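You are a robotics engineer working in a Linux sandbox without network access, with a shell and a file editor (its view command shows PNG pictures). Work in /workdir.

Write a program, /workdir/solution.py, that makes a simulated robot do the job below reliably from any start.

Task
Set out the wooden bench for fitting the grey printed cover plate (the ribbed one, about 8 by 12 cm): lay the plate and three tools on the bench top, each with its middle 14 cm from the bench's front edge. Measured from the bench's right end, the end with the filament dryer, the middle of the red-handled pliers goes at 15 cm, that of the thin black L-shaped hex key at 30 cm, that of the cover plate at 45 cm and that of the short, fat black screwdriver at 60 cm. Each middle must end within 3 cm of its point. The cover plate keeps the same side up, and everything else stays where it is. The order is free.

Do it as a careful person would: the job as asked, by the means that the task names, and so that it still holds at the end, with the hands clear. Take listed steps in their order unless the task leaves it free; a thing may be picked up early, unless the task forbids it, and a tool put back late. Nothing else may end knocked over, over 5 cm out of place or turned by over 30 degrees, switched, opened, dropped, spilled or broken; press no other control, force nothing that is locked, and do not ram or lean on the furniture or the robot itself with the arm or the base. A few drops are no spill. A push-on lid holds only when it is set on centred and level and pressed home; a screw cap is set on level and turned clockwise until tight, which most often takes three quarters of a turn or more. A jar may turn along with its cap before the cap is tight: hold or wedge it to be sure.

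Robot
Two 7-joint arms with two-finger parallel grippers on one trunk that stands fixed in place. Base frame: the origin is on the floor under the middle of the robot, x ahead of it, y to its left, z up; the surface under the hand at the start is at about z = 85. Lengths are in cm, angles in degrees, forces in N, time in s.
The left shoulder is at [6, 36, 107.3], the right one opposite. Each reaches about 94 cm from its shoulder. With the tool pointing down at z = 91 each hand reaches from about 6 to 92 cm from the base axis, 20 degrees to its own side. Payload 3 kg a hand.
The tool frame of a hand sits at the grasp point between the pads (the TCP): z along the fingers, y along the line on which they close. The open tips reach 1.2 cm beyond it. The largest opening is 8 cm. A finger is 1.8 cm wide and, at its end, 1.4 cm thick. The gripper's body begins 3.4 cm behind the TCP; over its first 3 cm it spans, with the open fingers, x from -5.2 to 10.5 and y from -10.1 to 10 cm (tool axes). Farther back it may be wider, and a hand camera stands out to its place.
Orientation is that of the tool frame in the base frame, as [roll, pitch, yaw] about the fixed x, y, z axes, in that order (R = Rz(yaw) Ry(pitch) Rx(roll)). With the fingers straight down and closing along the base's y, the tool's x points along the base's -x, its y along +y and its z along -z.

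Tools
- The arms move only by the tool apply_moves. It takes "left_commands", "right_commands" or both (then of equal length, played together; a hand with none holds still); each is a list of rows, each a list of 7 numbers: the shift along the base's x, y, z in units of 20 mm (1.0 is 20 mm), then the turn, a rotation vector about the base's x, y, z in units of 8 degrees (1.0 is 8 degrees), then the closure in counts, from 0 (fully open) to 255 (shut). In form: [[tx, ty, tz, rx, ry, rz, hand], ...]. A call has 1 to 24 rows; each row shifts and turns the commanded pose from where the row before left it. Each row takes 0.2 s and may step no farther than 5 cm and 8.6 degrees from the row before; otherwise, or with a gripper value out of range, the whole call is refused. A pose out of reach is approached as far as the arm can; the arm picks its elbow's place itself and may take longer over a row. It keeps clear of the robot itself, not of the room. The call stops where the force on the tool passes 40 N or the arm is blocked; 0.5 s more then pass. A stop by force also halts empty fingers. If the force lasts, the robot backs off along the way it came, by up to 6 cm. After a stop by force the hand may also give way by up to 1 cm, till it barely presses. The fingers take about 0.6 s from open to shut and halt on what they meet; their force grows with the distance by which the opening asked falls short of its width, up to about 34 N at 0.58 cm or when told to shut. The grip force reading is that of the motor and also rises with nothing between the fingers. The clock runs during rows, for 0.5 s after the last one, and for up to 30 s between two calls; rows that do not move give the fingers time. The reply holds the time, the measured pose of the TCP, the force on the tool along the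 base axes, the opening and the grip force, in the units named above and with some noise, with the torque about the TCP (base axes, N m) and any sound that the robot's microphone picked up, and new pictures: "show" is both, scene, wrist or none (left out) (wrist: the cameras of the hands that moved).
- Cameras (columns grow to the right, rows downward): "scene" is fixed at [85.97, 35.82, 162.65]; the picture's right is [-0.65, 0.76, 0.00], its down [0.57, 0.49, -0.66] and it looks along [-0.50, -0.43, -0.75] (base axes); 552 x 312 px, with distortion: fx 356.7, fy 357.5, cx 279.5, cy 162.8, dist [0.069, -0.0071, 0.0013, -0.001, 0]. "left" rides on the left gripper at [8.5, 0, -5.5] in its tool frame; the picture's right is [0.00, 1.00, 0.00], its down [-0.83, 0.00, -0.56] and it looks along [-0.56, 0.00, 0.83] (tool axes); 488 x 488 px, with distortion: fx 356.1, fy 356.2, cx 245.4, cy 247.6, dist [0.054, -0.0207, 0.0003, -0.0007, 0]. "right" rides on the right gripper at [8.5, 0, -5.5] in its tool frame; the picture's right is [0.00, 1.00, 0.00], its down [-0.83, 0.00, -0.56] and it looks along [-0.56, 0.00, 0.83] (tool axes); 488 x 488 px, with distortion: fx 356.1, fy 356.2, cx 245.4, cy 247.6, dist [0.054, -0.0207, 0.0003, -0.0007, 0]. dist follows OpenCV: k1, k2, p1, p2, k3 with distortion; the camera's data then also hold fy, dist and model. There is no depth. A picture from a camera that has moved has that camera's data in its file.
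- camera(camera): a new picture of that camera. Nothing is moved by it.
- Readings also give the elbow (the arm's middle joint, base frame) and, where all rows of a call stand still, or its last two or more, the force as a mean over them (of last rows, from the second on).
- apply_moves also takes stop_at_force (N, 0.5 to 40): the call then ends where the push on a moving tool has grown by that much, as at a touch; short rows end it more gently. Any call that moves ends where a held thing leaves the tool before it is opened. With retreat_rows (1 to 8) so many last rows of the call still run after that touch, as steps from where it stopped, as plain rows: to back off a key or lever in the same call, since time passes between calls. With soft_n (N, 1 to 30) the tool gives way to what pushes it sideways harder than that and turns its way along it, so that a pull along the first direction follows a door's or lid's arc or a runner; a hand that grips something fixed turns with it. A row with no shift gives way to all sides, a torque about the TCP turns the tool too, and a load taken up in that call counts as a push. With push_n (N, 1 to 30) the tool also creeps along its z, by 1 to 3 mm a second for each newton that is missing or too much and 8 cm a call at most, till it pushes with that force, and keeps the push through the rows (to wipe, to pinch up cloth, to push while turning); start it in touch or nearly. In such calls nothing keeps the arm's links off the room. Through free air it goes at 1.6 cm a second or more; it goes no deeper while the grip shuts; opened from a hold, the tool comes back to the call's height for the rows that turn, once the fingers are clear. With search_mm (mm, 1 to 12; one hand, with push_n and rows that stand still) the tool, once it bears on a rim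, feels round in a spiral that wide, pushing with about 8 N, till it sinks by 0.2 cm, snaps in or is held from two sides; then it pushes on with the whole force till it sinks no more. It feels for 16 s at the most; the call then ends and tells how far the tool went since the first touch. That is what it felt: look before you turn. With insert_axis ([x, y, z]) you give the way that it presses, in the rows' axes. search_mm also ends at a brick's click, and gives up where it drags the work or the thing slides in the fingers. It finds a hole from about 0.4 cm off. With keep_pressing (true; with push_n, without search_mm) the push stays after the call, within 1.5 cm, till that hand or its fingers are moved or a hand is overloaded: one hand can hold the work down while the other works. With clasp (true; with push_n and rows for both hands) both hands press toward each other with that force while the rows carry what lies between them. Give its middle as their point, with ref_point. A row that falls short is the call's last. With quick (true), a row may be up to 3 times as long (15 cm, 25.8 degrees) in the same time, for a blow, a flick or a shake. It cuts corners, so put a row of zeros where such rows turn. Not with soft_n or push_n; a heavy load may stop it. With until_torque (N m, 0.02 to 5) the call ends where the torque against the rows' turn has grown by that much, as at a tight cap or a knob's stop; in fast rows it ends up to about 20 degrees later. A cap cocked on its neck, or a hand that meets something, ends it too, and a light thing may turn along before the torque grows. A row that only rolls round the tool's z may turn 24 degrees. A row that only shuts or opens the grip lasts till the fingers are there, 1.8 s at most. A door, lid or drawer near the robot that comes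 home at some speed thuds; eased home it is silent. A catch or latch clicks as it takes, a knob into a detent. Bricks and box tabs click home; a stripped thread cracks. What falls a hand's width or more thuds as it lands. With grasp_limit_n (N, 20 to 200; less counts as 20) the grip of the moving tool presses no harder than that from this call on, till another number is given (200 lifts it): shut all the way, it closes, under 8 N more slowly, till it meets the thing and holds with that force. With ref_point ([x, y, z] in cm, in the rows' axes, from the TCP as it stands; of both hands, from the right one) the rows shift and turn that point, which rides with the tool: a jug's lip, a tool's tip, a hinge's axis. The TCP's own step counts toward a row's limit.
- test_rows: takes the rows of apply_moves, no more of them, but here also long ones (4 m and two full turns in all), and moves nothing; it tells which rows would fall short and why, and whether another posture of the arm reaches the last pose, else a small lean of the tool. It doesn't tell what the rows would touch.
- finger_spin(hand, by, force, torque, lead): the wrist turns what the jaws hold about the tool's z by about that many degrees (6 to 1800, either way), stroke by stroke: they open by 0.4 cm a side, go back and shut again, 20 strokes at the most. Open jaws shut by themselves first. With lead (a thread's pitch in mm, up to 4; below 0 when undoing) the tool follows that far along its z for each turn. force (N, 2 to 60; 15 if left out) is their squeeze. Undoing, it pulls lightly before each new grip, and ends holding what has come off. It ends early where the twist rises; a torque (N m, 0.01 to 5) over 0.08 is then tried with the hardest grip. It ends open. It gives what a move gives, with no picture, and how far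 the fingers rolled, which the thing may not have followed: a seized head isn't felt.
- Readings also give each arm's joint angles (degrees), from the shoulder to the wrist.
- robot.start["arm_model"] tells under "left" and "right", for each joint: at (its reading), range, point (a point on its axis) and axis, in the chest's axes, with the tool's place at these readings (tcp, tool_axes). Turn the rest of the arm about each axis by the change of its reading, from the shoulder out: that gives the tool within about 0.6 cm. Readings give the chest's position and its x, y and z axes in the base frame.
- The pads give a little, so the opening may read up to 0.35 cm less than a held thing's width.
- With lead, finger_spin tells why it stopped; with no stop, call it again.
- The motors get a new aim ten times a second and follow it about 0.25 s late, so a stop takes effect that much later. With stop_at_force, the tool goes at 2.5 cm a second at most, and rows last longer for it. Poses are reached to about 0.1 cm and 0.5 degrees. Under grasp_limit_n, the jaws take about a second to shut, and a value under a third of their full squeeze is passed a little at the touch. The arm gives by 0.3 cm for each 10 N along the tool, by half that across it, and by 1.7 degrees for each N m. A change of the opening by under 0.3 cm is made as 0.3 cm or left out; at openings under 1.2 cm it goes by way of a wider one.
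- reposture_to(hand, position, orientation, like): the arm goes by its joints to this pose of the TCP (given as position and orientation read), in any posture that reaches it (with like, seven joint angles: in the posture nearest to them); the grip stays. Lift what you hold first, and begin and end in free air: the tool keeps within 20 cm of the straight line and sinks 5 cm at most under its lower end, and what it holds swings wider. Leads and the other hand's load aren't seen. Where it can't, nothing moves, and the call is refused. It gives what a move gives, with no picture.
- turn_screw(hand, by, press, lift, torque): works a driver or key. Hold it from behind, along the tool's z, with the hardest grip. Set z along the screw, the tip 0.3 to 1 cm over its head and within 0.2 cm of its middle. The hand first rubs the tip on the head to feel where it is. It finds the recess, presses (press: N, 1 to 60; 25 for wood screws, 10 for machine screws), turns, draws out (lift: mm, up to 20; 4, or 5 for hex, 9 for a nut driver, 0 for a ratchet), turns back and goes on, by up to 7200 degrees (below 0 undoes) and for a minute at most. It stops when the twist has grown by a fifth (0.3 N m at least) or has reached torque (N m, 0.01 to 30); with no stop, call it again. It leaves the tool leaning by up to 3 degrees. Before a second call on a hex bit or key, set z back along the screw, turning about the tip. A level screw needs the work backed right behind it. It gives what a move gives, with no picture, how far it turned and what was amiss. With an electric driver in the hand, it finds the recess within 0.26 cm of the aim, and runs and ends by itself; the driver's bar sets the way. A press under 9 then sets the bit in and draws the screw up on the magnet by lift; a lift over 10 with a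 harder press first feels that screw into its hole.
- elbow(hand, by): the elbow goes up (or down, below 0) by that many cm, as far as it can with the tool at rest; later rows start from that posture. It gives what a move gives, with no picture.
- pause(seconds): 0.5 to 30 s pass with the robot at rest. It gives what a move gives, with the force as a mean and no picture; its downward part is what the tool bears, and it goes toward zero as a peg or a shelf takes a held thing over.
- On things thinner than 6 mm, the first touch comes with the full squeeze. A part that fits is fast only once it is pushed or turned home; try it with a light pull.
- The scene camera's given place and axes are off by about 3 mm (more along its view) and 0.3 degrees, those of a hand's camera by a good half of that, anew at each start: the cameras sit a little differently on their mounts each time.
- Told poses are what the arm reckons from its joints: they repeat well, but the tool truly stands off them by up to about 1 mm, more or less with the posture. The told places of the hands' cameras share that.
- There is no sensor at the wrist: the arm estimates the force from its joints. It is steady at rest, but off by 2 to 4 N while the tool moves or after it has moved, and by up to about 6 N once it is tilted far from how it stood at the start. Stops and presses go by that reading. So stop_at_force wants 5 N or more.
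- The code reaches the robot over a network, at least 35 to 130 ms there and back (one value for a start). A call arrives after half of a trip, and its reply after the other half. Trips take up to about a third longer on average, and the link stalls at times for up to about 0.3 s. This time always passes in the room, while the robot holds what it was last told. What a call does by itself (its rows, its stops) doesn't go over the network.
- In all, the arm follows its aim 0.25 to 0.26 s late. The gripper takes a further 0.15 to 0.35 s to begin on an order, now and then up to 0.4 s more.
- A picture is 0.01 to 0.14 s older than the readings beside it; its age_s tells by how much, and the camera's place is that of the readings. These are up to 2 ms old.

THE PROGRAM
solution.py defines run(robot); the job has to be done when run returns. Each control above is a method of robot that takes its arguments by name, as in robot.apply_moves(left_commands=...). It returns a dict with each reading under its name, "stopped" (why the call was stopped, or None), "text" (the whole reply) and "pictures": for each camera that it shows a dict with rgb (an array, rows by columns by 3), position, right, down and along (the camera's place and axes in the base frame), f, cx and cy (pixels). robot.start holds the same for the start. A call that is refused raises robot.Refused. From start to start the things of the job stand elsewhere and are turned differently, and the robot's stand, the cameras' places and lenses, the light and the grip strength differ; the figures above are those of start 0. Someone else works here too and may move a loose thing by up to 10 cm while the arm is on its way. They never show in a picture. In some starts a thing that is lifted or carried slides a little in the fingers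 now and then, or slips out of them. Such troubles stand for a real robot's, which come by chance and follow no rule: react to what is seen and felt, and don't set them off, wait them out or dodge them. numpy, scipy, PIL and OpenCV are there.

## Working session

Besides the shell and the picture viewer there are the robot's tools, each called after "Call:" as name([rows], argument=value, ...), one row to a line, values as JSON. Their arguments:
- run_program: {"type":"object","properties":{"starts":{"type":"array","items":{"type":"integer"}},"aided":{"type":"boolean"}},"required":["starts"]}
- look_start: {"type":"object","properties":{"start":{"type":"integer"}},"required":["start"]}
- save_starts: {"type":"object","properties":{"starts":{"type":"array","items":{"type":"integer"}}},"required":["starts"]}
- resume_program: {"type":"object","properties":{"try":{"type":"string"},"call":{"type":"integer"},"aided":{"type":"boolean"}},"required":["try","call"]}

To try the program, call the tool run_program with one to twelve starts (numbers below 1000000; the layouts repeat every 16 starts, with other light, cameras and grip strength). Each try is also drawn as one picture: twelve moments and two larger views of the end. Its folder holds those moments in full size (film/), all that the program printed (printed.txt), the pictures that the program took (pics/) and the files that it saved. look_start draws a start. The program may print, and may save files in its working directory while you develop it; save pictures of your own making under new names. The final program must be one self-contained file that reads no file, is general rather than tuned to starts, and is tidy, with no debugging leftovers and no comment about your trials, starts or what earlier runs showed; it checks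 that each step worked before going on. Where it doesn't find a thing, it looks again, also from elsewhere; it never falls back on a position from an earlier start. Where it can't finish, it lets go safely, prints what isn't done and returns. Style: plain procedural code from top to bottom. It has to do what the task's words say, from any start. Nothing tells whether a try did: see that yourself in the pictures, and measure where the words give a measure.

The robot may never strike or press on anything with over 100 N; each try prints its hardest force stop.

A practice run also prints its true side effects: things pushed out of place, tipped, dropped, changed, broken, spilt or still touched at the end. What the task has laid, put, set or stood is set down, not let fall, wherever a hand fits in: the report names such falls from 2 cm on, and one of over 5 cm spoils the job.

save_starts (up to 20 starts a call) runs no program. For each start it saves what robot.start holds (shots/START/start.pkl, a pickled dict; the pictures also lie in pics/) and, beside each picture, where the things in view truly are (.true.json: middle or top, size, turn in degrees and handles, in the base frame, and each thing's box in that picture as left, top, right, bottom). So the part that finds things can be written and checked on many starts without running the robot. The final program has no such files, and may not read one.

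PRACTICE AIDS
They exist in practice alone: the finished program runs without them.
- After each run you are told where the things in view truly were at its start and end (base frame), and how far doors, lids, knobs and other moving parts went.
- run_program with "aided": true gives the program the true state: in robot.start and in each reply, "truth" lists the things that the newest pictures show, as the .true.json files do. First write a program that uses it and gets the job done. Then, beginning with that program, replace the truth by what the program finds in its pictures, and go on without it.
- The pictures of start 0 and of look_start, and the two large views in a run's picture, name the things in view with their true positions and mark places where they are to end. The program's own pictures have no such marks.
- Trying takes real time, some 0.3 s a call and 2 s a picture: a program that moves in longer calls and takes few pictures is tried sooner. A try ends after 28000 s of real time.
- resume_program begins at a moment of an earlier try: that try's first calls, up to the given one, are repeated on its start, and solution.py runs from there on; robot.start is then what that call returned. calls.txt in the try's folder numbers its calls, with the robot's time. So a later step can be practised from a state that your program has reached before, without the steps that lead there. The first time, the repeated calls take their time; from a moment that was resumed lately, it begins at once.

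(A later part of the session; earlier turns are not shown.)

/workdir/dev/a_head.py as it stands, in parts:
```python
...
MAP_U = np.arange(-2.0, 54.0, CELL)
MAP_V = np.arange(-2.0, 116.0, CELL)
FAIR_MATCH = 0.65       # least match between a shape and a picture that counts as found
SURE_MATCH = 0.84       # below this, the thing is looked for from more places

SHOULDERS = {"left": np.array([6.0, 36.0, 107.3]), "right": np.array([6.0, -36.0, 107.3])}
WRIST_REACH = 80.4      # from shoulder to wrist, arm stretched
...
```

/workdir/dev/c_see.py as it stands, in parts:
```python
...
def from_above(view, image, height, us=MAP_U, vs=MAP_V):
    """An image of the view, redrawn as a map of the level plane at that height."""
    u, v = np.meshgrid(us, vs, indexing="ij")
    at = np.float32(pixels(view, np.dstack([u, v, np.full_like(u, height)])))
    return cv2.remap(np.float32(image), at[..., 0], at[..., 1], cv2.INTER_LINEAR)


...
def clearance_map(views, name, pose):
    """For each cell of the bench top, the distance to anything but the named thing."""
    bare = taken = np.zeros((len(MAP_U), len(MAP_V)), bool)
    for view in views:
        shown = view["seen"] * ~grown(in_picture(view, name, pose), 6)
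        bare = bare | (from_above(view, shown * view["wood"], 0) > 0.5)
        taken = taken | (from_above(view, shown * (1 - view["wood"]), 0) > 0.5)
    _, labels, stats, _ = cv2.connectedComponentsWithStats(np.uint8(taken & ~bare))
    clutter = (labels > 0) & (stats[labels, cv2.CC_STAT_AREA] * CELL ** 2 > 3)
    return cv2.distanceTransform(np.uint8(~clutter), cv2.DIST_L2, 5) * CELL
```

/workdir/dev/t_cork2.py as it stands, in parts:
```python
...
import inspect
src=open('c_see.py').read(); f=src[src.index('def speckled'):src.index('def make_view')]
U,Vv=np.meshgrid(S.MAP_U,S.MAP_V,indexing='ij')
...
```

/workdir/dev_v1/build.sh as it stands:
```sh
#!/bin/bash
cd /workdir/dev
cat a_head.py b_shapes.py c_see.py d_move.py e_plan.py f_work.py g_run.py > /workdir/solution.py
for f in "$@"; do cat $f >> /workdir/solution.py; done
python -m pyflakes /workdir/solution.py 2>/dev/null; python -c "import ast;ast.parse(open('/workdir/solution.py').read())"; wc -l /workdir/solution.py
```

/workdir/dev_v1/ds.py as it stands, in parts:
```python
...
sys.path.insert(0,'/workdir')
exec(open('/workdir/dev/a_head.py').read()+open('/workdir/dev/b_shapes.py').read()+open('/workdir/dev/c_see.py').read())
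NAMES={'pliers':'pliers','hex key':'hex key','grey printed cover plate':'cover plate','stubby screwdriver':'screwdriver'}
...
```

```bash
cd /workdir/dev; python - <<'E'
p='c_see.py'
s=open(p).read()
s=s.replace('''    bare = taken = np.zeros((len(MAP_U), len(MAP_V)), bool)
''','''    bare = taken = cork = np.zeros((len(MAP_U), len(MAP_V)), bool)
''')
s=s.replace('''        taken = taken | (from_above(view, shown * (1 - view["wood"]), 0) > 0.5)
    _, labels, stats, _ = cv2.connectedComponentsWithStats(np.uint8(taken & ~bare))
''','''        taken = taken | (from_above(view, shown * (1 - view["wood"]), 0) > 0.5)
        cork = cork | (from_above(view, shown * view["cork"], CORK_HEIGHT) > 0.5)
    _, labels, stats, _ = cv2.connectedComponentsWithStats(np.uint8((taken & ~bare) | cork))
''')
open(p,'w').write(s)
p='a_head.py'
s=open(p).read()
s=s.replace('''SURE_MATCH = 0.84       # below this, the thing is looked for from more places
''','''SURE_MATCH = 0.84       # below this, the thing is looked for from more places
CORK_HEIGHT = 3.0       # cork shows only by its speckled top, at about this height
''')
open(p,'w').write(s)
E
cat z_debug.py; cat t_plan.py; cat ../sm.py; ls ../runs | tail -30
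```

```text
# ---- development tracing (not part of the final program)
import pickle, time, traceback
LOG=[]; VIEWS=[]
def _t(job): return job['reading']['t']
def _wrap(fn, post):
    f=globals()[fn]
    def g(*a,**k):
        r=f(*a,**k); s=post(r,*a,**k)
        if s: LOG.append(f'  [{fn}] {s}')
        return r
    globals()[fn]=g
R2=lambda x: None if x is None else np.round(x,2).tolist()
_wrap('shift',lambda r,job,hand,by,*a,**k: (not r or tcp(job,hand)[2]<4.5) and f"t{_t(job)} {hand} by {R2(by)} -> {R2(tcp(job,hand))} gap {gap(job,hand)} F {job['reading'][hand+'_contact_force']} {(job['reading']['stopped'] or '')[:90]}")
_wrap('move',lambda r,job,hand,place,axes,**k: (not r) and f"FAILED {hand} {R2(place)} at {R2(tcp(job,hand))} {job['reading']['stopped']} ... {job['reading']['text'][-300:]!r}")
_wrap('survey',lambda r,job: f"t{_t(job)} n{len(r[0])} "+str({k:R2(v) for k,v in r[1].items()}))
_wrap('find_bench',lambda r,job: f"{job['bench']} back {job.get('back')}")
_wrap('match',lambda r,view,name,pose: (view['eye'][2]<30 or .6<r[0]-.4*(1-r[1])<.85) and f"#{len(VIEWS)-1} h{view['eye'][2]:.0f} {name} {R2(pose)} fit {r[0]:.2f} shown {r[1]:.2f}")
_w=lambda r: r and f"spot {R2(r['spot'])} yaw {r['yaw']:.0f} lean {r['lean']} open {r['opening']:.1f}"
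_wrap('best_grip',lambda r,job,hand,name,pose,space: f"{hand} {name} {_w(r)} "+(f"clear {finger_clearance(space,r,pose):.2f} room {back_room(job,r,pose):.1f}" if r else ''))
_wrap('best_hook',lambda r,job,hand,pose,space: f"{hand} {_w(r)} "+(f"clear {finger_clearance(space,r,pose):.2f} room {back_room(job,r,pose):.1f}" if r else ''))
_wrap('best_press',lambda r,job,hand,name,pose: f"{hand} {name} {_w(r)}")
_wrap('best_route',lambda r,*a: f"{[R2(x) for x in r[0]]} overlap {r[1]:.2f}")
_wrap('work_on',lambda r,job,hand,name,*a: f"==== {hand} {name}: {r}")
_mv=make_view
def make_view(picture,gap,bench):
    VIEWS.append((picture,gap,dict(bench))); return _mv(picture,gap,bench)
_cm=clearance_map
def clearance_map(views,name,pose):
    s=_cm(views,name,pose); cv2.imwrite(f'space{len(VIEWS):03d}.png',np.uint8(np.clip(s*60,0,255))); return s
_run=run
def run(robot):
    t0=time.time()
    try: _run(robot)
    except Exception: print(traceback.format_exc())
    LOG.append(f'real {time.time()-t0:.0f}s')
    open('log.txt','w').write('\n'.join(LOG)+'\n')
    pickle.dump([({k:v for k,v in p.items() if k!='rgb'},g,b) for p,g,b in VIEWS],open('views.pkl','wb'))
from rv import *
rng=np.random.default_rng(0)
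N=int(sys.argv[1])
for d in sorted(sum([glob.glob(f'/workdir/runs/{a}*') for a in sys.argv[2:]],[])):
    V=run_views(d); L=open(d+'/log.txt').read()
    back=float(re.search(r'back ([\d.]+)',L)[1]); done=set(); out=[]
    for m in re.finditer(r'\[match\] #(\d+) h2\d ([a-z ]+) (\[.*\]) fit',L):
        i,name,pose0=int(m[1]),m[2],np.array(eval(m[3]))
        if name in done: continue
        done.add(name)
        job={'bench':V[i][2],'back':back,'failed':[]}
        space=S.clearance_map([S.make_view(*V[k]) for k in (i-2,i-1,i)],name,pose0)
        n=0; bad=[]
        for _ in range(N*6):
            if n>=N: break
            r,a=rng.uniform(4,10),rng.uniform(0,6.283)
            pose=pose0+[r*np.cos(a),r*np.sin(a),rng.uniform(-10,10),0]
            if name=='pliers' and rng.random()<.7: pose[2:]+=[rng.uniform(-20,10),25]
            cells=S.cells_under([p for _,p in S.parts(name,pose)])
            if S.clearances(space,cells).min()<.3 or pose[0]<5: continue
            n+=1; hand=S.nearer_hand(job,name,pose); why=None
            if name=='cover plate':
                way=S.best_press(job,hand,name,pose)
                if way is None: why='nopress'
                else:
                    route,ov=S.route_to(job,hand,name,pose,way,space,S.GOALS[name])
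                    if route is None or ov>3: why='noroute'
                    elif ov>0: why=f'ov{ov:.1f}'
            else:
                way=S.best_grip(job,hand,name,pose,space)
                if name=='pliers' and (way is None or S.back_room(job,way,pose)<3) and pose[0]>back-18:
                    way=S.best_hook(job,hand,pose,space)
                    if way is None:
                        way=S.best_press(job,hand,name,pose)
                        if way is None: why='nopress'
                        else:
                            route,ov=S.route_to(job,hand,name,pose,way,space,pose[:2]-[5,0]); why='press' if route is not None and ov<=3 else 'pressnoroute'
                elif way is None: why='nogrip'
                else:
                    route,ov=S.route_to(job,hand,name,pose,way,space,S.GOALS[name])
                    c=S.finger_clearance(space,way,pose)
                    if route is None: why='noroute'
                    elif ov>=.5: why=f'high{ov:.1f}'
                    elif c==0: why='finger0'
                    elif name=='screwdriver' and way['width']<1: why='shaft'
            if why and why not in ('press','shaft'): bad.append(f"{why}@{pose[0]:.0f},{pose[1]:.0f}")
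        out.append(f"   {name} from {pose0[:2].round(0)} {len(bad)}/{n} "+' '.join(bad))
    print(d.split('/')[-1],'front',round(V[-1][2]['origin'][0])); print('\n'.join(out),flush=True)
import sys,glob,re
for d in sorted(sum([glob.glob(f'/workdir/runs/{a}*') for a in sys.argv[1:]],[])):
    print('#####',d.split('/')[-1])
    try: L=open(d+'/log.txt').read().split('\n')
    except Exception as e: print(e); continue
    for l in L:
        if re.search(r'work_on|FAILED|find_bench|real |best_hook|best_press|best_grip',l) or ('stopped' in l and 'changed by as much' not in l) or ('survey' in l and (' n2 ' not in l or 'None' in l)):
            print(l[:200])
        elif '[match]' in l and ' h45 ' not in l and float(re.search(r'fit ([-\d.]+)',l).group(1))<0.75: print(l)
        elif 'overlap' in l and not l.endswith('0.00'): print(l)
007_start5
007_start7
008_start1
008_start10
008_start11
008_start2
008_start20
008_start22
008_start29
008_start8
009_start3
010_start0
010_start1
010_start4
010_start5
010_start7
010_start8
011_start18
011_start22
011_start25
011_start26
011_start27
011_start28
011_start29
011_start30
011_start31
012_start19
012_start21
012_start23
012_start24
```

```bash
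cd /workdir/dev; ./build.sh z_debug.py; cat rv.py; time python t_plan.py 10 011 012 2>&1 | tail -70
```

```text
859 /workdir/solution.py
# load the views of a traced run
import pickle,glob,sys,re,numpy as np,cv2,types
def load_solution():
    m=types.ModuleType('s'); src=''.join(open('/workdir/dev/'+f).read() for f in 'a_head.py b_shapes.py c_see.py d_move.py e_plan.py f_work.py g_run.py'.split())
    exec(compile(src,'sol','exec'),m.__dict__); return m
S=load_solution()
def run_views(d):
    V=pickle.load(open(d+'/views.pkl','rb'))
    fs=sorted(f for f in glob.glob(d+'/pics/*.png') if not f.split('/')[-1].startswith('000_'))
    assert len(fs)==len(V),(len(fs),len(V))
    return [(dict(p,rgb=cv2.imread(f)[...,::-1].copy()),g,b) for (p,g,b),f in zip(V,fs)]
def undist(p):
    lens=np.array([[p['f'],0,p['cx']],[0,p['fy'],p['cy']],[0,0,1]])
    return cv2.undistort(p['rgb'],lens,np.array(p['dist'],float))
def overlay(p,view,name,poses,zoom=2,crop=True):
    im=cv2.resize(undist(p)[...,::-1],None,fx=zoom,fy=zoom,interpolation=cv2.INTER_CUBIC)
    allp=[]
    for pose,c in zip(poses,[(0,255,0),(255,0,255),(255,255,0)]):
        for _,pts in S.parts(name,np.array(pose,float)):
            q=np.int32((S.pixels(view,pts)+.5)*zoom); allp.append(q)
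            cv2.polylines(im,[cv2.convexHull(q)],True,c,1)
    if crop:
        c=np.clip(np.vstack(allp).mean(0).astype(int),300,im.shape[0]-300)
        im=im[c[1]-200:c[1]+200,c[0]-300:c[0]+300]
    return im
011_start18 front 45
   pliers from [33. 24.] 1/10 nopress@37,27
   hex key from [ 8. 72.] 0/10 
   screwdriver from [24. 54.] 0/10 
   cover plate from [26. 40.] 0/10 
011_start22 front 45
   pliers from [32. 25.] 0/10 
   hex key from [ 9. 79.] 0/10 
   screwdriver from [22. 68.] 0/10 
   cover plate from [36. 40.] 0/10 
011_start25 front 45
   pliers from [32. 25.] 0/10 
   hex key from [10. 67.] 0/10 
   screwdriver from [24. 50.] 0/10 
   cover plate from [36. 40.] 0/10 
011_start26 front 45
   pliers from [34. 24.] 0/10 
   hex key from [ 8. 71.] 0/10 
   screwdriver from [23. 64.] 0/10 
   cover plate from [37. 38.] 1/10 ov0.1@34,28
011_start27 front 50
   pliers from [32. 22.] 2/10 nopress@37,21 pressnoroute@36,27
   hex key from [14. 70.] 0/10 
   screwdriver from [25. 58.] 0/10 
   cover plate from [27. 39.] 0/10 
011_start28 front 50
   pliers from [29. 25.] 0/10 
   hex key from [ 9. 78.] 0/10 
   screwdriver from [26. 67.] 0/10 
   cover plate from [36. 40.] 0/10 
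011_start29 front 45
   pliers from [33. 24.] 1/7 nopress@38,22
   hex key from [19. 81.] 0/10 
   screwdriver from [21. 65.] 0/10 
   cover plate from [28. 39.] 0/10 
011_start30 front 50
   pliers from [29. 25.] 0/10 
   hex key from [14. 82.] 0/10 
   screwdriver from [20. 64.] 0/10 
   cover plate from [37. 39.] 0/10 
011_start31 front 45
   pliers from [28. 24.] 0/10 
   hex key from [ 7. 75.] 0/10 
   screwdriver from [21. 57.] 0/10 
   cover plate from [35. 39.] 0/10 
012_start19 front 50
   pliers from [35. 23.] 1/10 nopress@38,18
   hex key from [22. 82.] 0/10 
   screwdriver from [25. 67.] 0/10 
   cover plate from [36. 40.] 0/10 
012_start21 front 45
   pliers from [35. 23.] 1/10 pressnoroute@36,18
   hex key from [10. 73.] 0/10 
   screwdriver from [25. 66.] 0/10 
   cover plate from [27. 41.] 0/10 
012_start23 front 45
   pliers from [35. 23.] 1/9 pressnoroute@38,31
   hex key from [14. 77.] 0/10 
   screwdriver from [23. 68.] 0/10 
   cover plate from [27. 39.] 0/10 
012_start24 front 50
   pliers from [28. 22.] 0/10 
   hex key from [20. 70.] 0/10 
   screwdriver from [24. 51.] 0/10 
   cover plate from [36. 40.] 0/10 
real	0m31.851s
user	0m32.156s
sys	0m0.460s
```

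Call:
run_program(starts=[32,33,34,35,38,41,44,47])

```text
start 32: the program ran to its end; ended at 216 s after 127 calls; force stops 1, the hardest at 40 N; side effects: none; picture: runs/013_start32/film.png
truly, at the start (base frame, cm): pliers middle [60.1, -18.7, 85.8], turned -82.0 degrees; finishing bench top top [58.0, 46.0, 85.0], turned -90.0 degrees; grey printed cover plate middle [58.3, -3.2, 86.0], turned 0.0 degrees; stubby screwdriver middle [53.5, 23.7, 86.6], turned -90.0 degrees; hex key middle [38.2, 28.8, 85.2], turned 0.0 degrees; insert press handle middle [82.2, 27.5, 104.9], slid to -0.0 (shut 0.0, open 6.0); brass insert of the green block middle [61.5, 25.0, 86.6], slid to 0.0 (shut 0.0, open 0.6); brass insert of the white block middle [62.0, 33.0, 86.6], slid to 0.0 (shut 0.0, open 0.6); heater lead middle [81.9, 19.5, 106.5]; green printed block middle [61.5, 25.0, 85.7], turned -90.0 degrees; dryer dial middle [69.4, -20.0, 88.7], turned to -35.0 degrees (shut -35.0, open 35.0); white printed block middle [62.0, 33.0, 85.7], turned -90.0 degrees; brass insert of the grey block middle [62.5, 17.0, 86.6], slid to 0.0 (shut 0.0, open 0.6); orange desiccant cartridge middle [62.0, -36.0, 86.5], turned -30.0 degrees; grey printed block middle [62.5, 17.0, 85.7], turned -90.0 degrees; dryer start key middle [69.6, -35.0, 88.8], slid to -0.0 (shut 0.0, open 0.3)
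truly, at the end (base frame, cm): pliers middle [43.5, -29.2, 85.8], turned -51.0 degrees; finishing bench top top [58.0, 46.0, 85.0], turned -90.0 degrees; grey printed cover plate middle [44.1, 1.3, 86.0], turned 0.0 degrees; stubby screwdriver middle [44.9, 16.9, 86.6], turned -86.0 degrees; hex key middle [44.2, -13.6, 85.2], turned -1.0 degrees; heater lead middle [81.9, 19.5, 106.5]; brass insert of the green block middle [61.5, 25.0, 86.6], slid to 0.0 (shut 0.0, open 0.6); insert press handle middle [82.2, 27.5, 104.9], slid to -0.0 (shut 0.0, open 6.0); green printed block middle [61.5, 25.0, 85.7], turned -90.0 degrees; brass insert of the grey block middle [62.5, 17.0, 86.6], slid to 0.0 (shut 0.0, open 0.6); brass insert of the white block middle [62.0, 33.0, 86.6], slid to 0.0 (shut 0.0, open 0.6); grey printed block middle [62.5, 17.0, 85.7], turned -90.0 degrees; dryer dial middle [69.4, -20.0, 88.7], turned to -35.0 degrees (shut -35.0, open 35.0); white printed block middle [62.0, 33.0, 85.7], turned -90.0 degrees; orange desiccant cartridge middle [62.0, -36.0, 86.5], turned -30.0 degrees; dryer start key middle [69.6, -35.0, 88.8], slid to -0.0 (shut 0.0, open 0.3)
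truly, parts that move: insert press handle slides from 0 (shut) to 60 (open) mm: -0 at the start, -0 to -0 on the way, -0 at the end; brass insert of the green block slides from 0 (shut) to 6 (open) mm: 0 at the start, 0 to 0 on the way, 0 at the end; brass insert of the white block slides from 0 (shut) to 6 (open) mm: 0 at the start, 0 to 0 on the way, 0 at the end; dryer dial turns from -35 (shut) to 35 (open) degrees: -35 at the start, -35 to -35 on the way, -35 at the end; brass insert of the grey block slides from 0 (shut) to 6 (open) mm: 0 at the start, 0 to 0 on the way, 0 at the end; dryer start key slides from 0 (shut) to 3 (open) mm: -0 at the start, -0 to -0 on the way, -0 at the end; insert press switch turns from -35 (shut) to 35 (open) degrees: -35 at the start, -35 to -35 on the way, -35 at the end; dryer lid turns from 0 (shut) to 100 (open) degrees: -0 at the start, -0 to -0 on the way, -0 at the end
No longer in the same place: pliers.
Attempt 1 at the pliers: the approach was broken off.
Attempt 2 at the pliers: held up on the way.
Done: pliers, last seen 0.2 cm from the goal.
Done: hex key, last seen 0.2 cm from the goal.
Done: screwdriver, last seen 0.8 cm from the goal.
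Done: cover plate, last seen 0.3 cm from the goal.

start 33: the program ran to its end; ended at 184 s after 112 calls; force stops 0; side effects: none; picture: runs/013_start33/film.png
truly, at the start (base frame, cm): pliers middle [74.4, -25.0, 85.8], turned -82.0 degrees; finishing bench top top [73.0, 41.0, 85.0], turned -90.0 degrees; grey printed cover plate middle [80.9, -9.2, 86.0], turned 0.0 degrees; stubby screwdriver middle [66.0, 19.1, 86.6], turned -90.0 degrees; hex key middle [62.2, 33.7, 85.2], turned 0.0 degrees; brass insert of the green block middle [76.5, 20.0, 86.6], slid to 0.0 (shut 0.0, open 0.6); green printed block middle [76.5, 20.0, 85.7], turned -90.0 degrees; brass insert of the grey block middle [77.5, 12.0, 86.6], slid to 0.0 (shut 0.0, open 0.6); brass insert of the white block middle [77.0, 28.0, 86.6], slid to 0.0 (shut 0.0, open 0.6); grey printed block middle [77.5, 12.0, 85.7], turned -90.0 degrees; white printed block middle [77.0, 28.0, 85.7], turned -90.0 degrees; dryer dial middle [84.4, -25.0, 88.7], turned to -35.0 degrees (shut -35.0, open 35.0); orange desiccant cartridge middle [77.0, -41.0, 86.5], turned -30.0 degrees; heater lead middle [96.9, 14.5, 106.5]; sanding block middle [79.0, 1.0, 86.5], turned -5.0 degrees; insert press handle middle [97.2, 22.4, 104.9], slid to -0.0 (shut 0.0, open 6.0)
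truly, at the end (base frame, cm): pliers middle [58.4, -34.3, 85.8], turned -80.0 degrees; finishing bench top top [73.0, 41.0, 85.0], turned -90.0 degrees; grey printed cover plate middle [59.0, -4.0, 86.0], turned 0.0 degrees; stubby screwdriver middle [59.6, 10.9, 86.6], turned -91.0 degrees; hex key middle [59.5, -19.0, 85.2], turned 0.0 degrees; heater lead middle [96.9, 14.5, 106.5]; brass insert of the green block middle [76.5, 20.0, 86.6], slid to 0.0 (shut 0.0, open 0.6); insert press handle middle [97.2, 22.4, 104.9], slid to -0.0 (shut 0.0, open 6.0); green printed block middle [76.5, 20.0, 85.7], turned -90.0 degrees; brass insert of the grey block middle [77.5, 12.0, 86.6], slid to 0.0 (shut 0.0, open 0.6); brass insert of the white block middle [77.0, 28.0, 86.6], slid to 0.0 (shut 0.0, open 0.6); grey printed block middle [77.5, 12.0, 85.7], turned -90.0 degrees; white printed block middle [77.0, 28.0, 85.7], turned -90.0 degrees; dryer dial middle [84.4, -25.0, 88.7], turned to -35.0 degrees (shut -35.0, open 35.0); orange desiccant cartridge middle [77.0, -41.0, 86.5], turned -30.0 degrees; dryer start key middle [84.6, -40.0, 88.8], slid to -0.0 (shut 0.0, open 0.3)
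truly, parts that move: brass insert of the green block slides from 0 (shut) to 6 (open) mm: 0 at the start, 0 to 0 on the way, 0 at the end; brass insert of the grey block slides from 0 (shut) to 6 (open) mm: 0 at the start, 0 to 0 on the way, 0 at the end; brass insert of the white block slides from 0 (shut) to 6 (open) mm: 0 at the start, 0 to 0 on the way, 0 at the end; dryer dial turns from -35 (shut) to 35 (open) degrees: -35 at the start, -35 to -35 on the way, -35 at the end; insert press handle slides from 0 (shut) to 60 (open) mm: -0 at the start, -0 to -0 on the way, -0 at the end; dryer start key slides from 0 (shut) to 3 (open) mm: -0 at the start, -0 to -0 on the way, -0 at the end; dryer lid turns from 0 (shut) to 100 (open) degrees: -0 at the start, -0 to -0 on the way, -0 at the end; insert press switch turns from -35 (shut) to 35 (open) degrees: -35 at the start, -35 to -35 on the way, -35 at the end
Done: pliers, last seen 0.3 cm from the goal.
Done: hex key, last seen 0.4 cm from the goal.
Done: screwdriver, last seen 0.3 cm from the goal.
Done: cover plate, last seen 0.3 cm from the goal.

start 34: the program ran to its end; ended at 230 s after 144 calls; force stops 0; side effects: none; picture: runs/013_start34/film.png
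truly, at the start (base frame, cm): pliers middle [76.8, -20.2, 85.8], turned -82.0 degrees; finishing bench top top [73.0, 46.0, 85.0], turned -90.0 degrees; grey printed cover plate middle [71.3, -3.8, 86.0], turned 0.0 degrees; stubby screwdriver middle [69.1, 10.9, 86.6], turned -90.0 degrees; hex key middle [53.1, 28.0, 85.2], turned 0.0 degrees; orange desiccant cartridge middle [77.0, -36.0, 86.5], turned -30.0 degrees; dryer start key middle [84.6, -35.0, 88.8], slid to -0.0 (shut 0.0, open 0.3); dryer dial middle [84.4, -20.0, 88.7], turned to -35.0 degrees (shut -35.0, open 35.0); brass insert of the green block middle [76.5, 25.0, 86.6], slid to 0.0 (shut 0.0, open 0.6); brass insert of the grey block middle [77.5, 17.0, 86.6], slid to 0.0 (shut 0.0, open 0.6); green printed block middle [76.5, 25.0, 85.7], turned -90.0 degrees; grey printed block middle [77.5, 17.0, 85.7], turned -90.0 degrees; brass insert of the white block middle [77.0, 33.0, 86.6], slid to 0.0 (shut 0.0, open 0.6); white printed block middle [77.0, 33.0, 85.7], turned -90.0 degrees; dryer lid middle [100.6, -27.1, 98.2], turned to -0.0 degrees (shut 0.0, open 100.0); sanding block middle [79.0, 6.0, 86.5], turned -5.0 degrees
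truly, at the end (base frame, cm): pliers middle [58.1, -28.1, 85.8], turned -140.0 degrees; finishing bench top top [73.0, 46.0, 85.0], turned -90.0 degrees; grey printed cover plate middle [58.8, 1.1, 86.0], turned 0.0 degrees; stubby screwdriver middle [58.6, 16.3, 86.6], turned -92.0 degrees; hex key middle [58.4, -13.9, 85.2], turned -1.0 degrees; brass insert of the green block middle [76.5, 25.0, 86.6], slid to 0.0 (shut 0.0, open 0.6); heater lead middle [96.9, 19.5, 106.5]; green printed block middle [76.5, 25.0, 85.7], turned -90.0 degrees; insert press handle middle [97.2, 27.4, 104.9], slid to -0.0 (shut 0.0, open 6.0); brass insert of the grey block middle [77.5, 17.0, 86.6], slid to 0.0 (shut 0.0, open 0.6); brass insert of the white block middle [77.0, 33.0, 86.6], slid to 0.0 (shut 0.0, open 0.6); grey printed block middle [77.5, 17.0, 85.7], turned -90.0 degrees; white printed block middle [77.0, 33.0, 85.7], turned -90.0 degrees; dryer dial middle [84.4, -20.0, 88.7], turned to -35.0 degrees (shut -35.0, open 35.0); orange desiccant cartridge middle [77.0, -36.0, 86.5], turned -30.0 degrees; dryer start key middle [84.6, -35.0, 88.8], slid to -0.0 (shut 0.0, open 0.3)
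truly, parts that move: dryer start key slides from 0 (shut) to 3 (open) mm: -0 at the start, -0 to -0 on the way, -0 at the end; dryer dial turns from -35 (shut) to 35 (open) degrees: -35 at the start, -35 to -35 on the way, -35 at the end; brass insert of the green block slides from 0 (shut) to 6 (open) mm: 0 at the start, 0 to 0 on the way, 0 at the end; brass insert of the grey block slides from 0 (shut) to 6 (open) mm: 0 at the start, 0 to 0 on the way, 0 at the end; brass insert of the white block slides from 0 (shut) to 6 (open) mm: 0 at the start, 0 to 0 on the way, 0 at the end; dryer lid turns from 0 (shut) to 100 (open) degrees: -0 at the start, -0 to -0 on the way, -0 at the end; insert press handle slides from 0 (shut) to 60 (open) mm: -0 at the start, -0 to -0 on the way, -0 at the end; insert press switch turns from -35 (shut) to 35 (open) degrees: -35 at the start, -35 to -35 on the way, -35 at the end
Attempt 1 at the pliers: a finger met something.
Done: pliers, last seen 0.5 cm from the goal.
Done: hex key, last seen 0.6 cm from the goal.
Done: screwdriver, last seen 0.2 cm from the goal.
Done: cover plate, last seen 0.3 cm from the goal.

start 35: the program ran to its end; ended at 249 s after 145 calls; force stops 0; side effects: none; picture: runs/013_start35/film.png
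truly, at the start (base frame, cm): pliers middle [83.9, -25.6, 85.8], turned -82.0 degrees; finishing bench top top [78.0, 41.0, 85.0], turned -90.0 degrees; grey printed cover plate middle [85.8, -9.1, 86.0], turned 0.0 degrees; stubby screwdriver middle [75.1, 17.9, 86.6], turned -90.0 degrees; hex key middle [72.2, 32.9, 85.2], turned 0.0 degrees; brass insert of the green block middle [81.5, 20.0, 86.6], slid to 0.0 (shut 0.0, open 0.6); green printed block middle [81.5, 20.0, 85.7], turned -90.0 degrees; brass insert of the grey block middle [82.5, 12.0, 86.6], slid to 0.0 (shut 0.0, open 0.6); grey printed block middle [82.5, 12.0, 85.7], turned -90.0 degrees; brass insert of the white block middle [82.0, 28.0, 86.6], slid to 0.0 (shut 0.0, open 0.6); white printed block middle [82.0, 28.0, 85.7], turned -90.0 degrees; sanding block middle [84.0, 1.0, 86.5], turned -5.0 degrees
truly, at the end (base frame, cm): pliers middle [63.3, -34.4, 85.8], turned -81.0 degrees; finishing bench top top [78.0, 41.0, 85.0], turned -90.0 degrees; grey printed cover plate middle [64.0, -4.1, 86.0], turned 0.0 degrees; stubby screwdriver middle [64.2, 11.0, 86.6], turned -90.0 degrees; hex key middle [64.0, -19.2, 85.2], turned -6.0 degrees; heater lead middle [101.9, 14.5, 106.5]; brass insert of the green block middle [81.5, 20.0, 86.6], slid to 0.0 (shut 0.0, open 0.6); insert press handle middle [102.2, 22.4, 104.9], slid to -0.0 (shut 0.0, open 6.0); green printed block middle [81.5, 20.0, 85.7], turned -90.0 degrees; brass insert of the grey block middle [82.5, 12.0, 86.6], slid to 0.0 (shut 0.0, open 0.6); brass insert of the white block middle [82.0, 28.0, 86.6], slid to 0.0 (shut 0.0, open 0.6); grey printed block middle [82.5, 12.0, 85.7], turned -90.0 degrees; dryer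 dial middle [89.4, -25.0, 88.7], turned to -35.0 degrees (shut -35.0, open 35.0); white printed block middle [82.0, 28.0, 85.7], turned -90.0 degrees; orange desiccant cartridge middle [82.0, -41.0, 86.5], turned -30.0 degrees; dryer start key middle [89.6, -40.0, 88.8], slid to -0.0 (shut 0.0, open 0.3)
truly, parts that move: brass insert of the green block slides from 0 (shut) to 6 (open) mm: 0 at the start, 0 to 0 on the way, 0 at the end; brass insert of the grey block slides from 0 (shut) to 6 (open) mm: 0 at the start, 0 to 0 on the way, 0 at the end; brass insert of the white block slides from 0 (shut) to 6 (open) mm: 0 at the start, 0 to 0 on the way, 0 at the end; dryer dial turns from -35 (shut) to 35 (open) degrees: -35 at the start, -35 to -35 on the way, -35 at the end; dryer start key slides from 0 (shut) to 3 (open) mm: -0 at the start, -0 to -0 on the way, -0 at the end; insert press handle slides from 0 (shut) to 60 (open) mm: -0 at the start, -0 to -0 on the way, -0 at the end; dryer lid turns from 0 (shut) to 100 (open) degrees: -0 at the start, -0 to -0 on the way, -0 at the end; insert press switch turns from -35 (shut) to 35 (open) degrees: -35 at the start, -35 to -35 on the way, -35 at the end
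No longer in the same place: hex key.
Attempt 1 at the hex key: the approach was broken off.
Done: pliers, last seen 0.4 cm from the goal.
Done: hex key, last seen 0.2 cm from the goal.
Done: screwdriver, last seen 0.0 cm from the goal.
Done: cover plate, last seen 0.2 cm from the goal.

start 38: the program ran to its end; ended at 184 s after 110 calls; force stops 0; side effects: none; picture: runs/013_start38/film.png
truly, at the start (base frame, cm): pliers middle [75.9, -19.0, 85.8], turned -82.0 degrees; finishing bench top top [73.0, 46.0, 85.0], turned -90.0 degrees; grey printed cover plate middle [81.2, -4.0, 86.0], turned 0.0 degrees; stubby screwdriver middle [67.2, 24.5, 86.6], turned -90.0 degrees; hex key middle [54.4, 35.1, 85.2], turned 0.0 degrees; brass insert of the white block middle [77.0, 33.0, 86.6], slid to 0.0 (shut 0.0, open 0.6); white printed block middle [77.0, 33.0, 85.7], turned -90.0 degrees; brass insert of the green block middle [76.5, 25.0, 86.6], slid to 0.0 (shut 0.0, open 0.6); green printed block middle [76.5, 25.0, 85.7], turned -90.0 degrees; support scrap middle [74.5, 47.3, 86.0], turned -97.0 degrees; yellow scrap tray middle [77.5, 46.5, 87.0], turned 0.0 degrees; support scrap middle [77.5, 46.5, 86.0], turned -88.0 degrees; brass insert of the grey block middle [77.5, 17.0, 86.6], slid to 0.0 (shut 0.0, open 0.6); orange desiccant cartridge middle [77.0, -36.0, 86.5], turned -30.0 degrees; support scrap middle [80.5, 45.7, 86.0], turned -79.0 degrees; grey printed block middle [77.5, 17.0, 85.7], turned -90.0 degrees
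truly, at the end (base frame, cm): pliers middle [58.1, -29.0, 85.8], turned -80.0 degrees; finishing bench top top [73.0, 46.0, 85.0], turned -90.0 degrees; grey printed cover plate middle [58.9, 1.2, 86.0], turned 0.0 degrees; stubby screwdriver middle [59.2, 16.0, 86.6], turned -88.0 degrees; hex key middle [59.2, -13.8, 85.2], turned 0.0 degrees; brass insert of the green block middle [76.5, 25.0, 86.6], slid to 0.0 (shut 0.0, open 0.6); heater lead middle [96.9, 19.5, 106.5]; insert press handle middle [97.2, 27.4, 104.9], slid to -0.0 (shut 0.0, open 6.0); green printed block middle [76.5, 25.0, 85.7], turned -90.0 degrees; brass insert of the grey block middle [77.5, 17.0, 86.6], slid to 0.0 (shut 0.0, open 0.6); brass insert of the white block middle [77.0, 33.0, 86.6], slid to 0.0 (shut 0.0, open 0.6); grey printed block middle [77.5, 17.0, 85.7], turned -90.0 degrees; white printed block middle [77.0, 33.0, 85.7], turned -90.0 degrees; dryer dial middle [84.4, -20.0, 88.7], turned to -35.0 degrees (shut -35.0, open 35.0); orange desiccant cartridge middle [77.0, -36.0, 86.5], turned -30.0 degrees; dryer start key middle [84.6, -35.0, 88.8], slid to -0.0 (shut 0.0, open 0.3)
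truly, parts that move: brass insert of the white block slides from 0 (shut) to 6 (open) mm: 0 at the start, 0 to 0 on the way, 0 at the end; brass insert of the green block slides from 0 (shut) to 6 (open) mm: 0 at the start, 0 to 0 on the way, 0 at the end; brass insert of the grey block slides from 0 (shut) to 6 (open) mm: 0 at the start, 0 to 0 on the way, 0 at the end; insert press handle slides from 0 (shut) to 60 (open) mm: -0 at the start, -0 to -0 on the way, -0 at the end; dryer dial turns from -35 (shut) to 35 (open) degrees: -35 at the start, -35 to -35 on the way, -35 at the end; dryer start key slides from 0 (shut) to 3 (open) mm: -0 at the start, -0 to -0 on the way, -0 at the end; dryer lid turns from 0 (shut) to 100 (open) degrees: -0 at the start, -0 to -0 on the way, -0 at the end; insert press switch turns from -35 (shut) to 35 (open) degrees: -35 at the start, -35 to -35 on the way, -35 at the end
Done: pliers, last seen 0.2 cm from the goal.
Done: hex key, last seen 0.2 cm from the goal.
Done: screwdriver, last seen 0.3 cm from the goal.
Done: cover plate, last seen 0.2 cm from the goal.

start 41: the program ran to its end; ended at 178 s after 109 calls; force stops 0; side effects: none; picture: runs/013_start41/film.png
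truly, at the start (base frame, cm): pliers middle [75.9, -23.6, 85.8], turned -82.0 degrees; finishing bench top top [73.0, 41.0, 85.0], turned -90.0 degrees; grey printed cover plate middle [81.0, -8.8, 86.0], turned 0.0 degrees; stubby screwdriver middle [68.6, 0.7, 86.6], turned -90.0 degrees; hex key middle [54.6, 18.7, 85.2], turned 0.0 degrees; orange desiccant cartridge middle [77.0, -41.0, 86.5], turned -30.0 degrees; brass insert of the grey block middle [77.5, 12.0, 86.6], slid to 0.0 (shut 0.0, open 0.6); brass insert of the green block middle [76.5, 20.0, 86.6], slid to 0.0 (shut 0.0, open 0.6); grey printed block middle [77.5, 12.0, 85.7], turned -90.0 degrees; green printed block middle [76.5, 20.0, 85.7], turned -90.0 degrees; dryer start key middle [84.6, -40.0, 88.8], slid to -0.0 (shut 0.0, open 0.3); brass insert of the white block middle [77.0, 28.0, 86.6], slid to 0.0 (shut 0.0, open 0.6); sanding block middle [79.0, 1.0, 86.5], turned -5.0 degrees; dryer dial middle [84.4, -25.0, 88.7], turned to -35.0 degrees (shut -35.0, open 35.0); white printed block middle [77.0, 28.0, 85.7], turned -90.0 degrees; heater lead middle [96.9, 14.5, 106.5]
truly, at the end (base frame, cm): pliers middle [58.5, -34.4, 85.8], turned -80.0 degrees; finishing bench top top [73.0, 41.0, 85.0], turned -90.0 degrees; grey printed cover plate middle [58.9, -3.9, 86.0], turned 0.0 degrees; stubby screwdriver middle [59.2, 11.2, 86.6], turned -91.0 degrees; hex key middle [59.2, -19.0, 85.2], turned -1.0 degrees; heater lead middle [96.9, 14.5, 106.5]; brass insert of the green block middle [76.5, 20.0, 86.6], slid to 0.0 (shut 0.0, open 0.6); insert press handle middle [97.2, 22.4, 104.9], slid to -0.0 (shut 0.0, open 6.0); green printed block middle [76.5, 20.0, 85.7],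 turned -90.0 degrees; brass insert of the grey block middle [77.5, 12.0, 86.6], slid to 0.0 (shut 0.0, open 0.6); brass insert of the white block middle [77.0, 28.0, 86.6], slid to 0.0 (shut 0.0, open 0.6); grey printed block middle [77.5, 12.0, 85.7], turned -90.0 degrees; dryer dial middle [84.4, -25.0, 88.7], turned to -35.0 degrees (shut -35.0, open 35.0); white printed block middle [77.0, 28.0, 85.7], turned -90.0 degrees; orange desiccant cartridge middle [77.0, -41.0, 86.5], turned -30.0 degrees; dryer start key middle [84.6, -40.0, 88.8], slid to -0.0 (shut 0.0, open 0.3)
truly, parts that move: brass insert of the grey block slides from 0 (shut) to 6 (open) mm: 0 at the start, 0 to 0 on the way, 0 at the end; brass insert of the green block slides from 0 (shut) to 6 (open) mm: 0 at the start, 0 to 0 on the way, 0 at the end; dryer start key slides from 0 (shut) to 3 (open) mm: -0 at the start, -0 to -0 on the way, -0 at the end; brass insert of the white block slides from 0 (shut) to 6 (open) mm: 0 at the start, 0 to 0 on the way, 0 at the end; dryer dial turns from -35 (shut) to 35 (open) degrees: -35 at the start, -35 to -35 on the way, -35 at the end; insert press handle slides from 0 (shut) to 60 (open) mm: -0 at the start, -0 to -0 on the way, -0 at the end; insert press switch turns from -35 (shut) to 35 (open) degrees: -35 at the start, -35 to -35 on the way, -35 at the end; dryer lid turns from 0 (shut) to 100 (open) degrees: -0 at the start, -0 to -0 on the way, -0 at the end
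Done: pliers, last seen 0.5 cm from the goal.
Done: hex key, last seen 0.1 cm from the goal.
Done: screwdriver, last seen 0.2 cm from the goal.
Done: cover plate, last seen 0.3 cm from the goal.

start 44: the program ran to its end; ended at 265 s after 170 calls; force stops 1, the hardest at 40 N; side effects: none; picture: runs/013_start44/film.png
truly, at the start (base frame, cm): pliers middle [78.6, -24.1, 85.8], turned -82.0 degrees; finishing bench top top [78.0, 41.0, 85.0], turned -90.0 degrees; grey printed cover plate middle [85.8, -8.2, 86.0], turned 0.0 degrees; stubby screwdriver middle [75.9, 17.7, 86.6], turned -90.0 degrees; hex key middle [58.9, 29.5, 85.2], turned 0.0 degrees; brass insert of the green block middle [81.5, 20.0, 86.6], slid to 0.0 (shut 0.0, open 0.6); green printed block middle [81.5, 20.0, 85.7], turned -90.0 degrees; brass insert of the grey block middle [82.5, 12.0, 86.6], slid to 0.0 (shut 0.0, open 0.6); brass insert of the white block middle [82.0, 28.0, 86.6], slid to 0.0 (shut 0.0, open 0.6); grey printed block middle [82.5, 12.0, 85.7], turned -90.0 degrees; white printed block middle [82.0, 28.0, 85.7], turned -90.0 degrees; heater lead middle [101.9, 14.5, 106.5]; insert press handle middle [102.2, 22.4, 104.9], slid to -0.0 (shut 0.0, open 6.0); sanding block middle [84.0, 1.0, 86.5], turned -5.0 degrees; support scrap middle [79.5, 42.3, 86.0], turned -97.0 degrees; yellow scrap tray middle [82.5, 41.5, 87.0], turned 0.0 degrees
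truly, at the end (base frame, cm): pliers middle [63.3, -34.1, 85.8], turned -80.0 degrees; finishing bench top top [78.0, 41.0, 85.0], turned -90.0 degrees; grey printed cover plate middle [64.2, -3.7, 86.0], turned 0.0 degrees; stubby screwdriver middle [64.4, 11.2, 86.6], turned -91.0 degrees; hex key middle [64.2, -18.9, 85.2], turned -2.0 degrees; heater lead middle [101.9, 14.5, 106.5]; brass insert of the green block middle [81.5, 20.0, 86.6], slid to 0.0 (shut 0.0, open 0.6); insert press handle middle [102.2, 22.4, 104.9], slid to -0.0 (shut 0.0, open 6.0); green printed block middle [81.5, 20.0, 85.7], turned -90.0 degrees; brass insert of the grey block middle [82.5, 12.0, 86.6], slid to 0.0 (shut 0.0, open 0.6); brass insert of the white block middle [82.0, 28.0, 86.6], slid to 0.0 (shut 0.0, open 0.6); grey printed block middle [82.5, 12.0, 85.7], turned -90.0 degrees; white printed block middle [82.0, 28.0, 85.7], turned -90.0 degrees; dryer dial middle [89.4, -25.0, 88.7], turned to -35.0 degrees (shut -35.0, open 35.0); orange desiccant cartridge middle [82.0, -41.0, 86.5], turned -30.0 degrees; dryer start key middle [89.6, -40.0, 88.8], slid to -0.0 (shut 0.0, open 0.3)
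truly, parts that move: brass insert of the green block slides from 0 (shut) to 6 (open) mm: 0 at the start, 0 to 0 on the way, 0 at the end; brass insert of the grey block slides from 0 (shut) to 6 (open) mm: 0 at the start, 0 to 0 on the way, 0 at the end; brass insert of the white block slides from 0 (shut) to 6 (open) mm: 0 at the start, 0 to 0 on the way, 0 at the end; insert press handle slides from 0 (shut) to 60 (open) mm: -0 at the start, -0 to -0 on the way, -0 at the end; dryer dial turns from -35 (shut) to 35 (open) degrees: -35 at the start, -35 to -35 on the way, -35 at the end; dryer start key slides from 0 (shut) to 3 (open) mm: -0 at the start, -0 to -0 on the way, -0 at the end; dryer lid turns from 0 (shut) to 100 (open) degrees: -0 at the start, -0 to -0 on the way, -0 at the end; insert press switch turns from -35 (shut) to 35 (open) degrees: -35 at the start, -35 to -35 on the way, -35 at the end
Attempt 1 at the hex key: the grip missed.
Attempt 2 at the hex key: slipped out of the fingers.
Done: pliers, last seen 0.2 cm from the goal.
Done: hex key, last seen 0.1 cm from the goal.
Done: screwdriver, last seen 0.3 cm from the goal.
Done: cover plate, last seen 0.2 cm from the goal.

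start 47: the program ran to its end; ended at 213 s after 130 calls; force stops 0; side effects: none; picture: runs/013_start47/film.png
truly, at the start (base frame, cm): pliers middle [72.6, -25.5, 85.8], turned -82.0 degrees; finishing bench top top [73.0, 41.0, 85.0], turned -90.0 degrees; grey printed cover plate middle [80.4, -9.9, 86.0], turned 0.0 degrees; stubby screwdriver middle [65.8, 8.0, 86.6], turned -90.0 degrees; hex key middle [52.5, 25.9, 85.2], turned 0.0 degrees; brass insert of the grey block middle [77.5, 12.0, 86.6], slid to 0.0 (shut 0.0, open 0.6); brass insert of the green block middle [76.5, 20.0, 86.6], slid to 0.0 (shut 0.0, open 0.6); grey printed block middle [77.5, 12.0, 85.7], turned -90.0 degrees; green printed block middle [76.5, 20.0, 85.7], turned -90.0 degrees; orange desiccant cartridge middle [77.0, -41.0, 86.5], turned -30.0 degrees; sanding block middle [79.0, 1.0, 86.5], turned -5.0 degrees; brass insert of the white block middle [77.0, 28.0, 86.6], slid to 0.0 (shut 0.0, open 0.6); white printed block middle [77.0, 28.0, 85.7], turned -90.0 degrees; heater lead middle [96.9, 14.5, 106.5]; dryer start key middle [84.6, -40.0, 88.8], slid to -0.0 (shut 0.0, open 0.3); dryer dial middle [84.4, -25.0, 88.7], turned to -35.0 degrees (shut -35.0, open 35.0)
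truly, at the end (base frame, cm): pliers middle [58.7, -34.2, 85.8], turned -81.0 degrees; finishing bench top top [73.0, 41.0, 85.0], turned -90.0 degrees; grey printed cover plate middle [58.9, -3.7, 86.0], turned 0.0 degrees; stubby screwdriver middle [59.6, 11.1, 86.6], turned -89.0 degrees; hex key middle [59.2, -19.0, 85.2], turned -1.0 degrees; heater lead middle [96.9, 14.5, 106.5]; brass insert of the green block middle [76.5, 20.0, 86.6], slid to 0.0 (shut 0.0, open 0.6); insert press handle middle [97.2, 22.4, 104.9], slid to -0.0 (shut 0.0, open 6.0); green printed block middle [76.5, 20.0, 85.7], turned -90.0 degrees; brass insert of the grey block middle [77.5, 12.0, 86.6], slid to 0.0 (shut 0.0, open 0.6); brass insert of the white block middle [77.0, 28.0, 86.6], slid to 0.0 (shut 0.0, open 0.6); grey printed block middle [77.5, 12.0, 85.7], turned -90.0 degrees; dryer dial middle [84.4, -25.0, 88.7], turned to -35.0 degrees (shut -35.0, open 35.0); white printed block middle [77.0, 28.0, 85.7], turned -90.0 degrees; orange desiccant cartridge middle [77.0, -41.0, 86.5], turned -30.0 degrees; dryer start key middle [84.6, -40.0, 88.8], slid to -0.0 (shut 0.0, open 0.3)
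truly, parts that move: brass insert of the grey block slides from 0 (shut) to 6 (open) mm: 0 at the start, 0 to 0 on the way, 0 at the end; brass insert of the green block slides from 0 (shut) to 6 (open) mm: 0 at the start, 0 to 0 on the way, 0 at the end; brass insert of the white block slides from 0 (shut) to 6 (open) mm: 0 at the start, 0 to 0 on the way, 0 at the end; dryer start key slides from 0 (shut) to 3 (open) mm: -0 at the start, -0 to -0 on the way, -0 at the end; dryer dial turns from -35 (shut) to 35 (open) degrees: -35 at the start, -35 to -35 on the way, -35 at the end; insert press switch turns from -35 (shut) to 35 (open) degrees: -35 at the start, -35 to -35 on the way, -35 at the end; insert press handle slides from 0 (shut) to 60 (open) mm: -0 at the start, -0 to -0 on the way, -0 at the end; dryer lid turns from 0 (shut) to 100 (open) degrees: -0 at the start, -0 to -0 on the way, -0 at the end
Done: pliers, last seen 0.4 cm from the goal.
Done: hex key, last seen 0.1 cm from the goal.
Done: screwdriver, last seen 0.2 cm from the goal.
Done: cover plate, last seen 0.2 cm from the goal.
```

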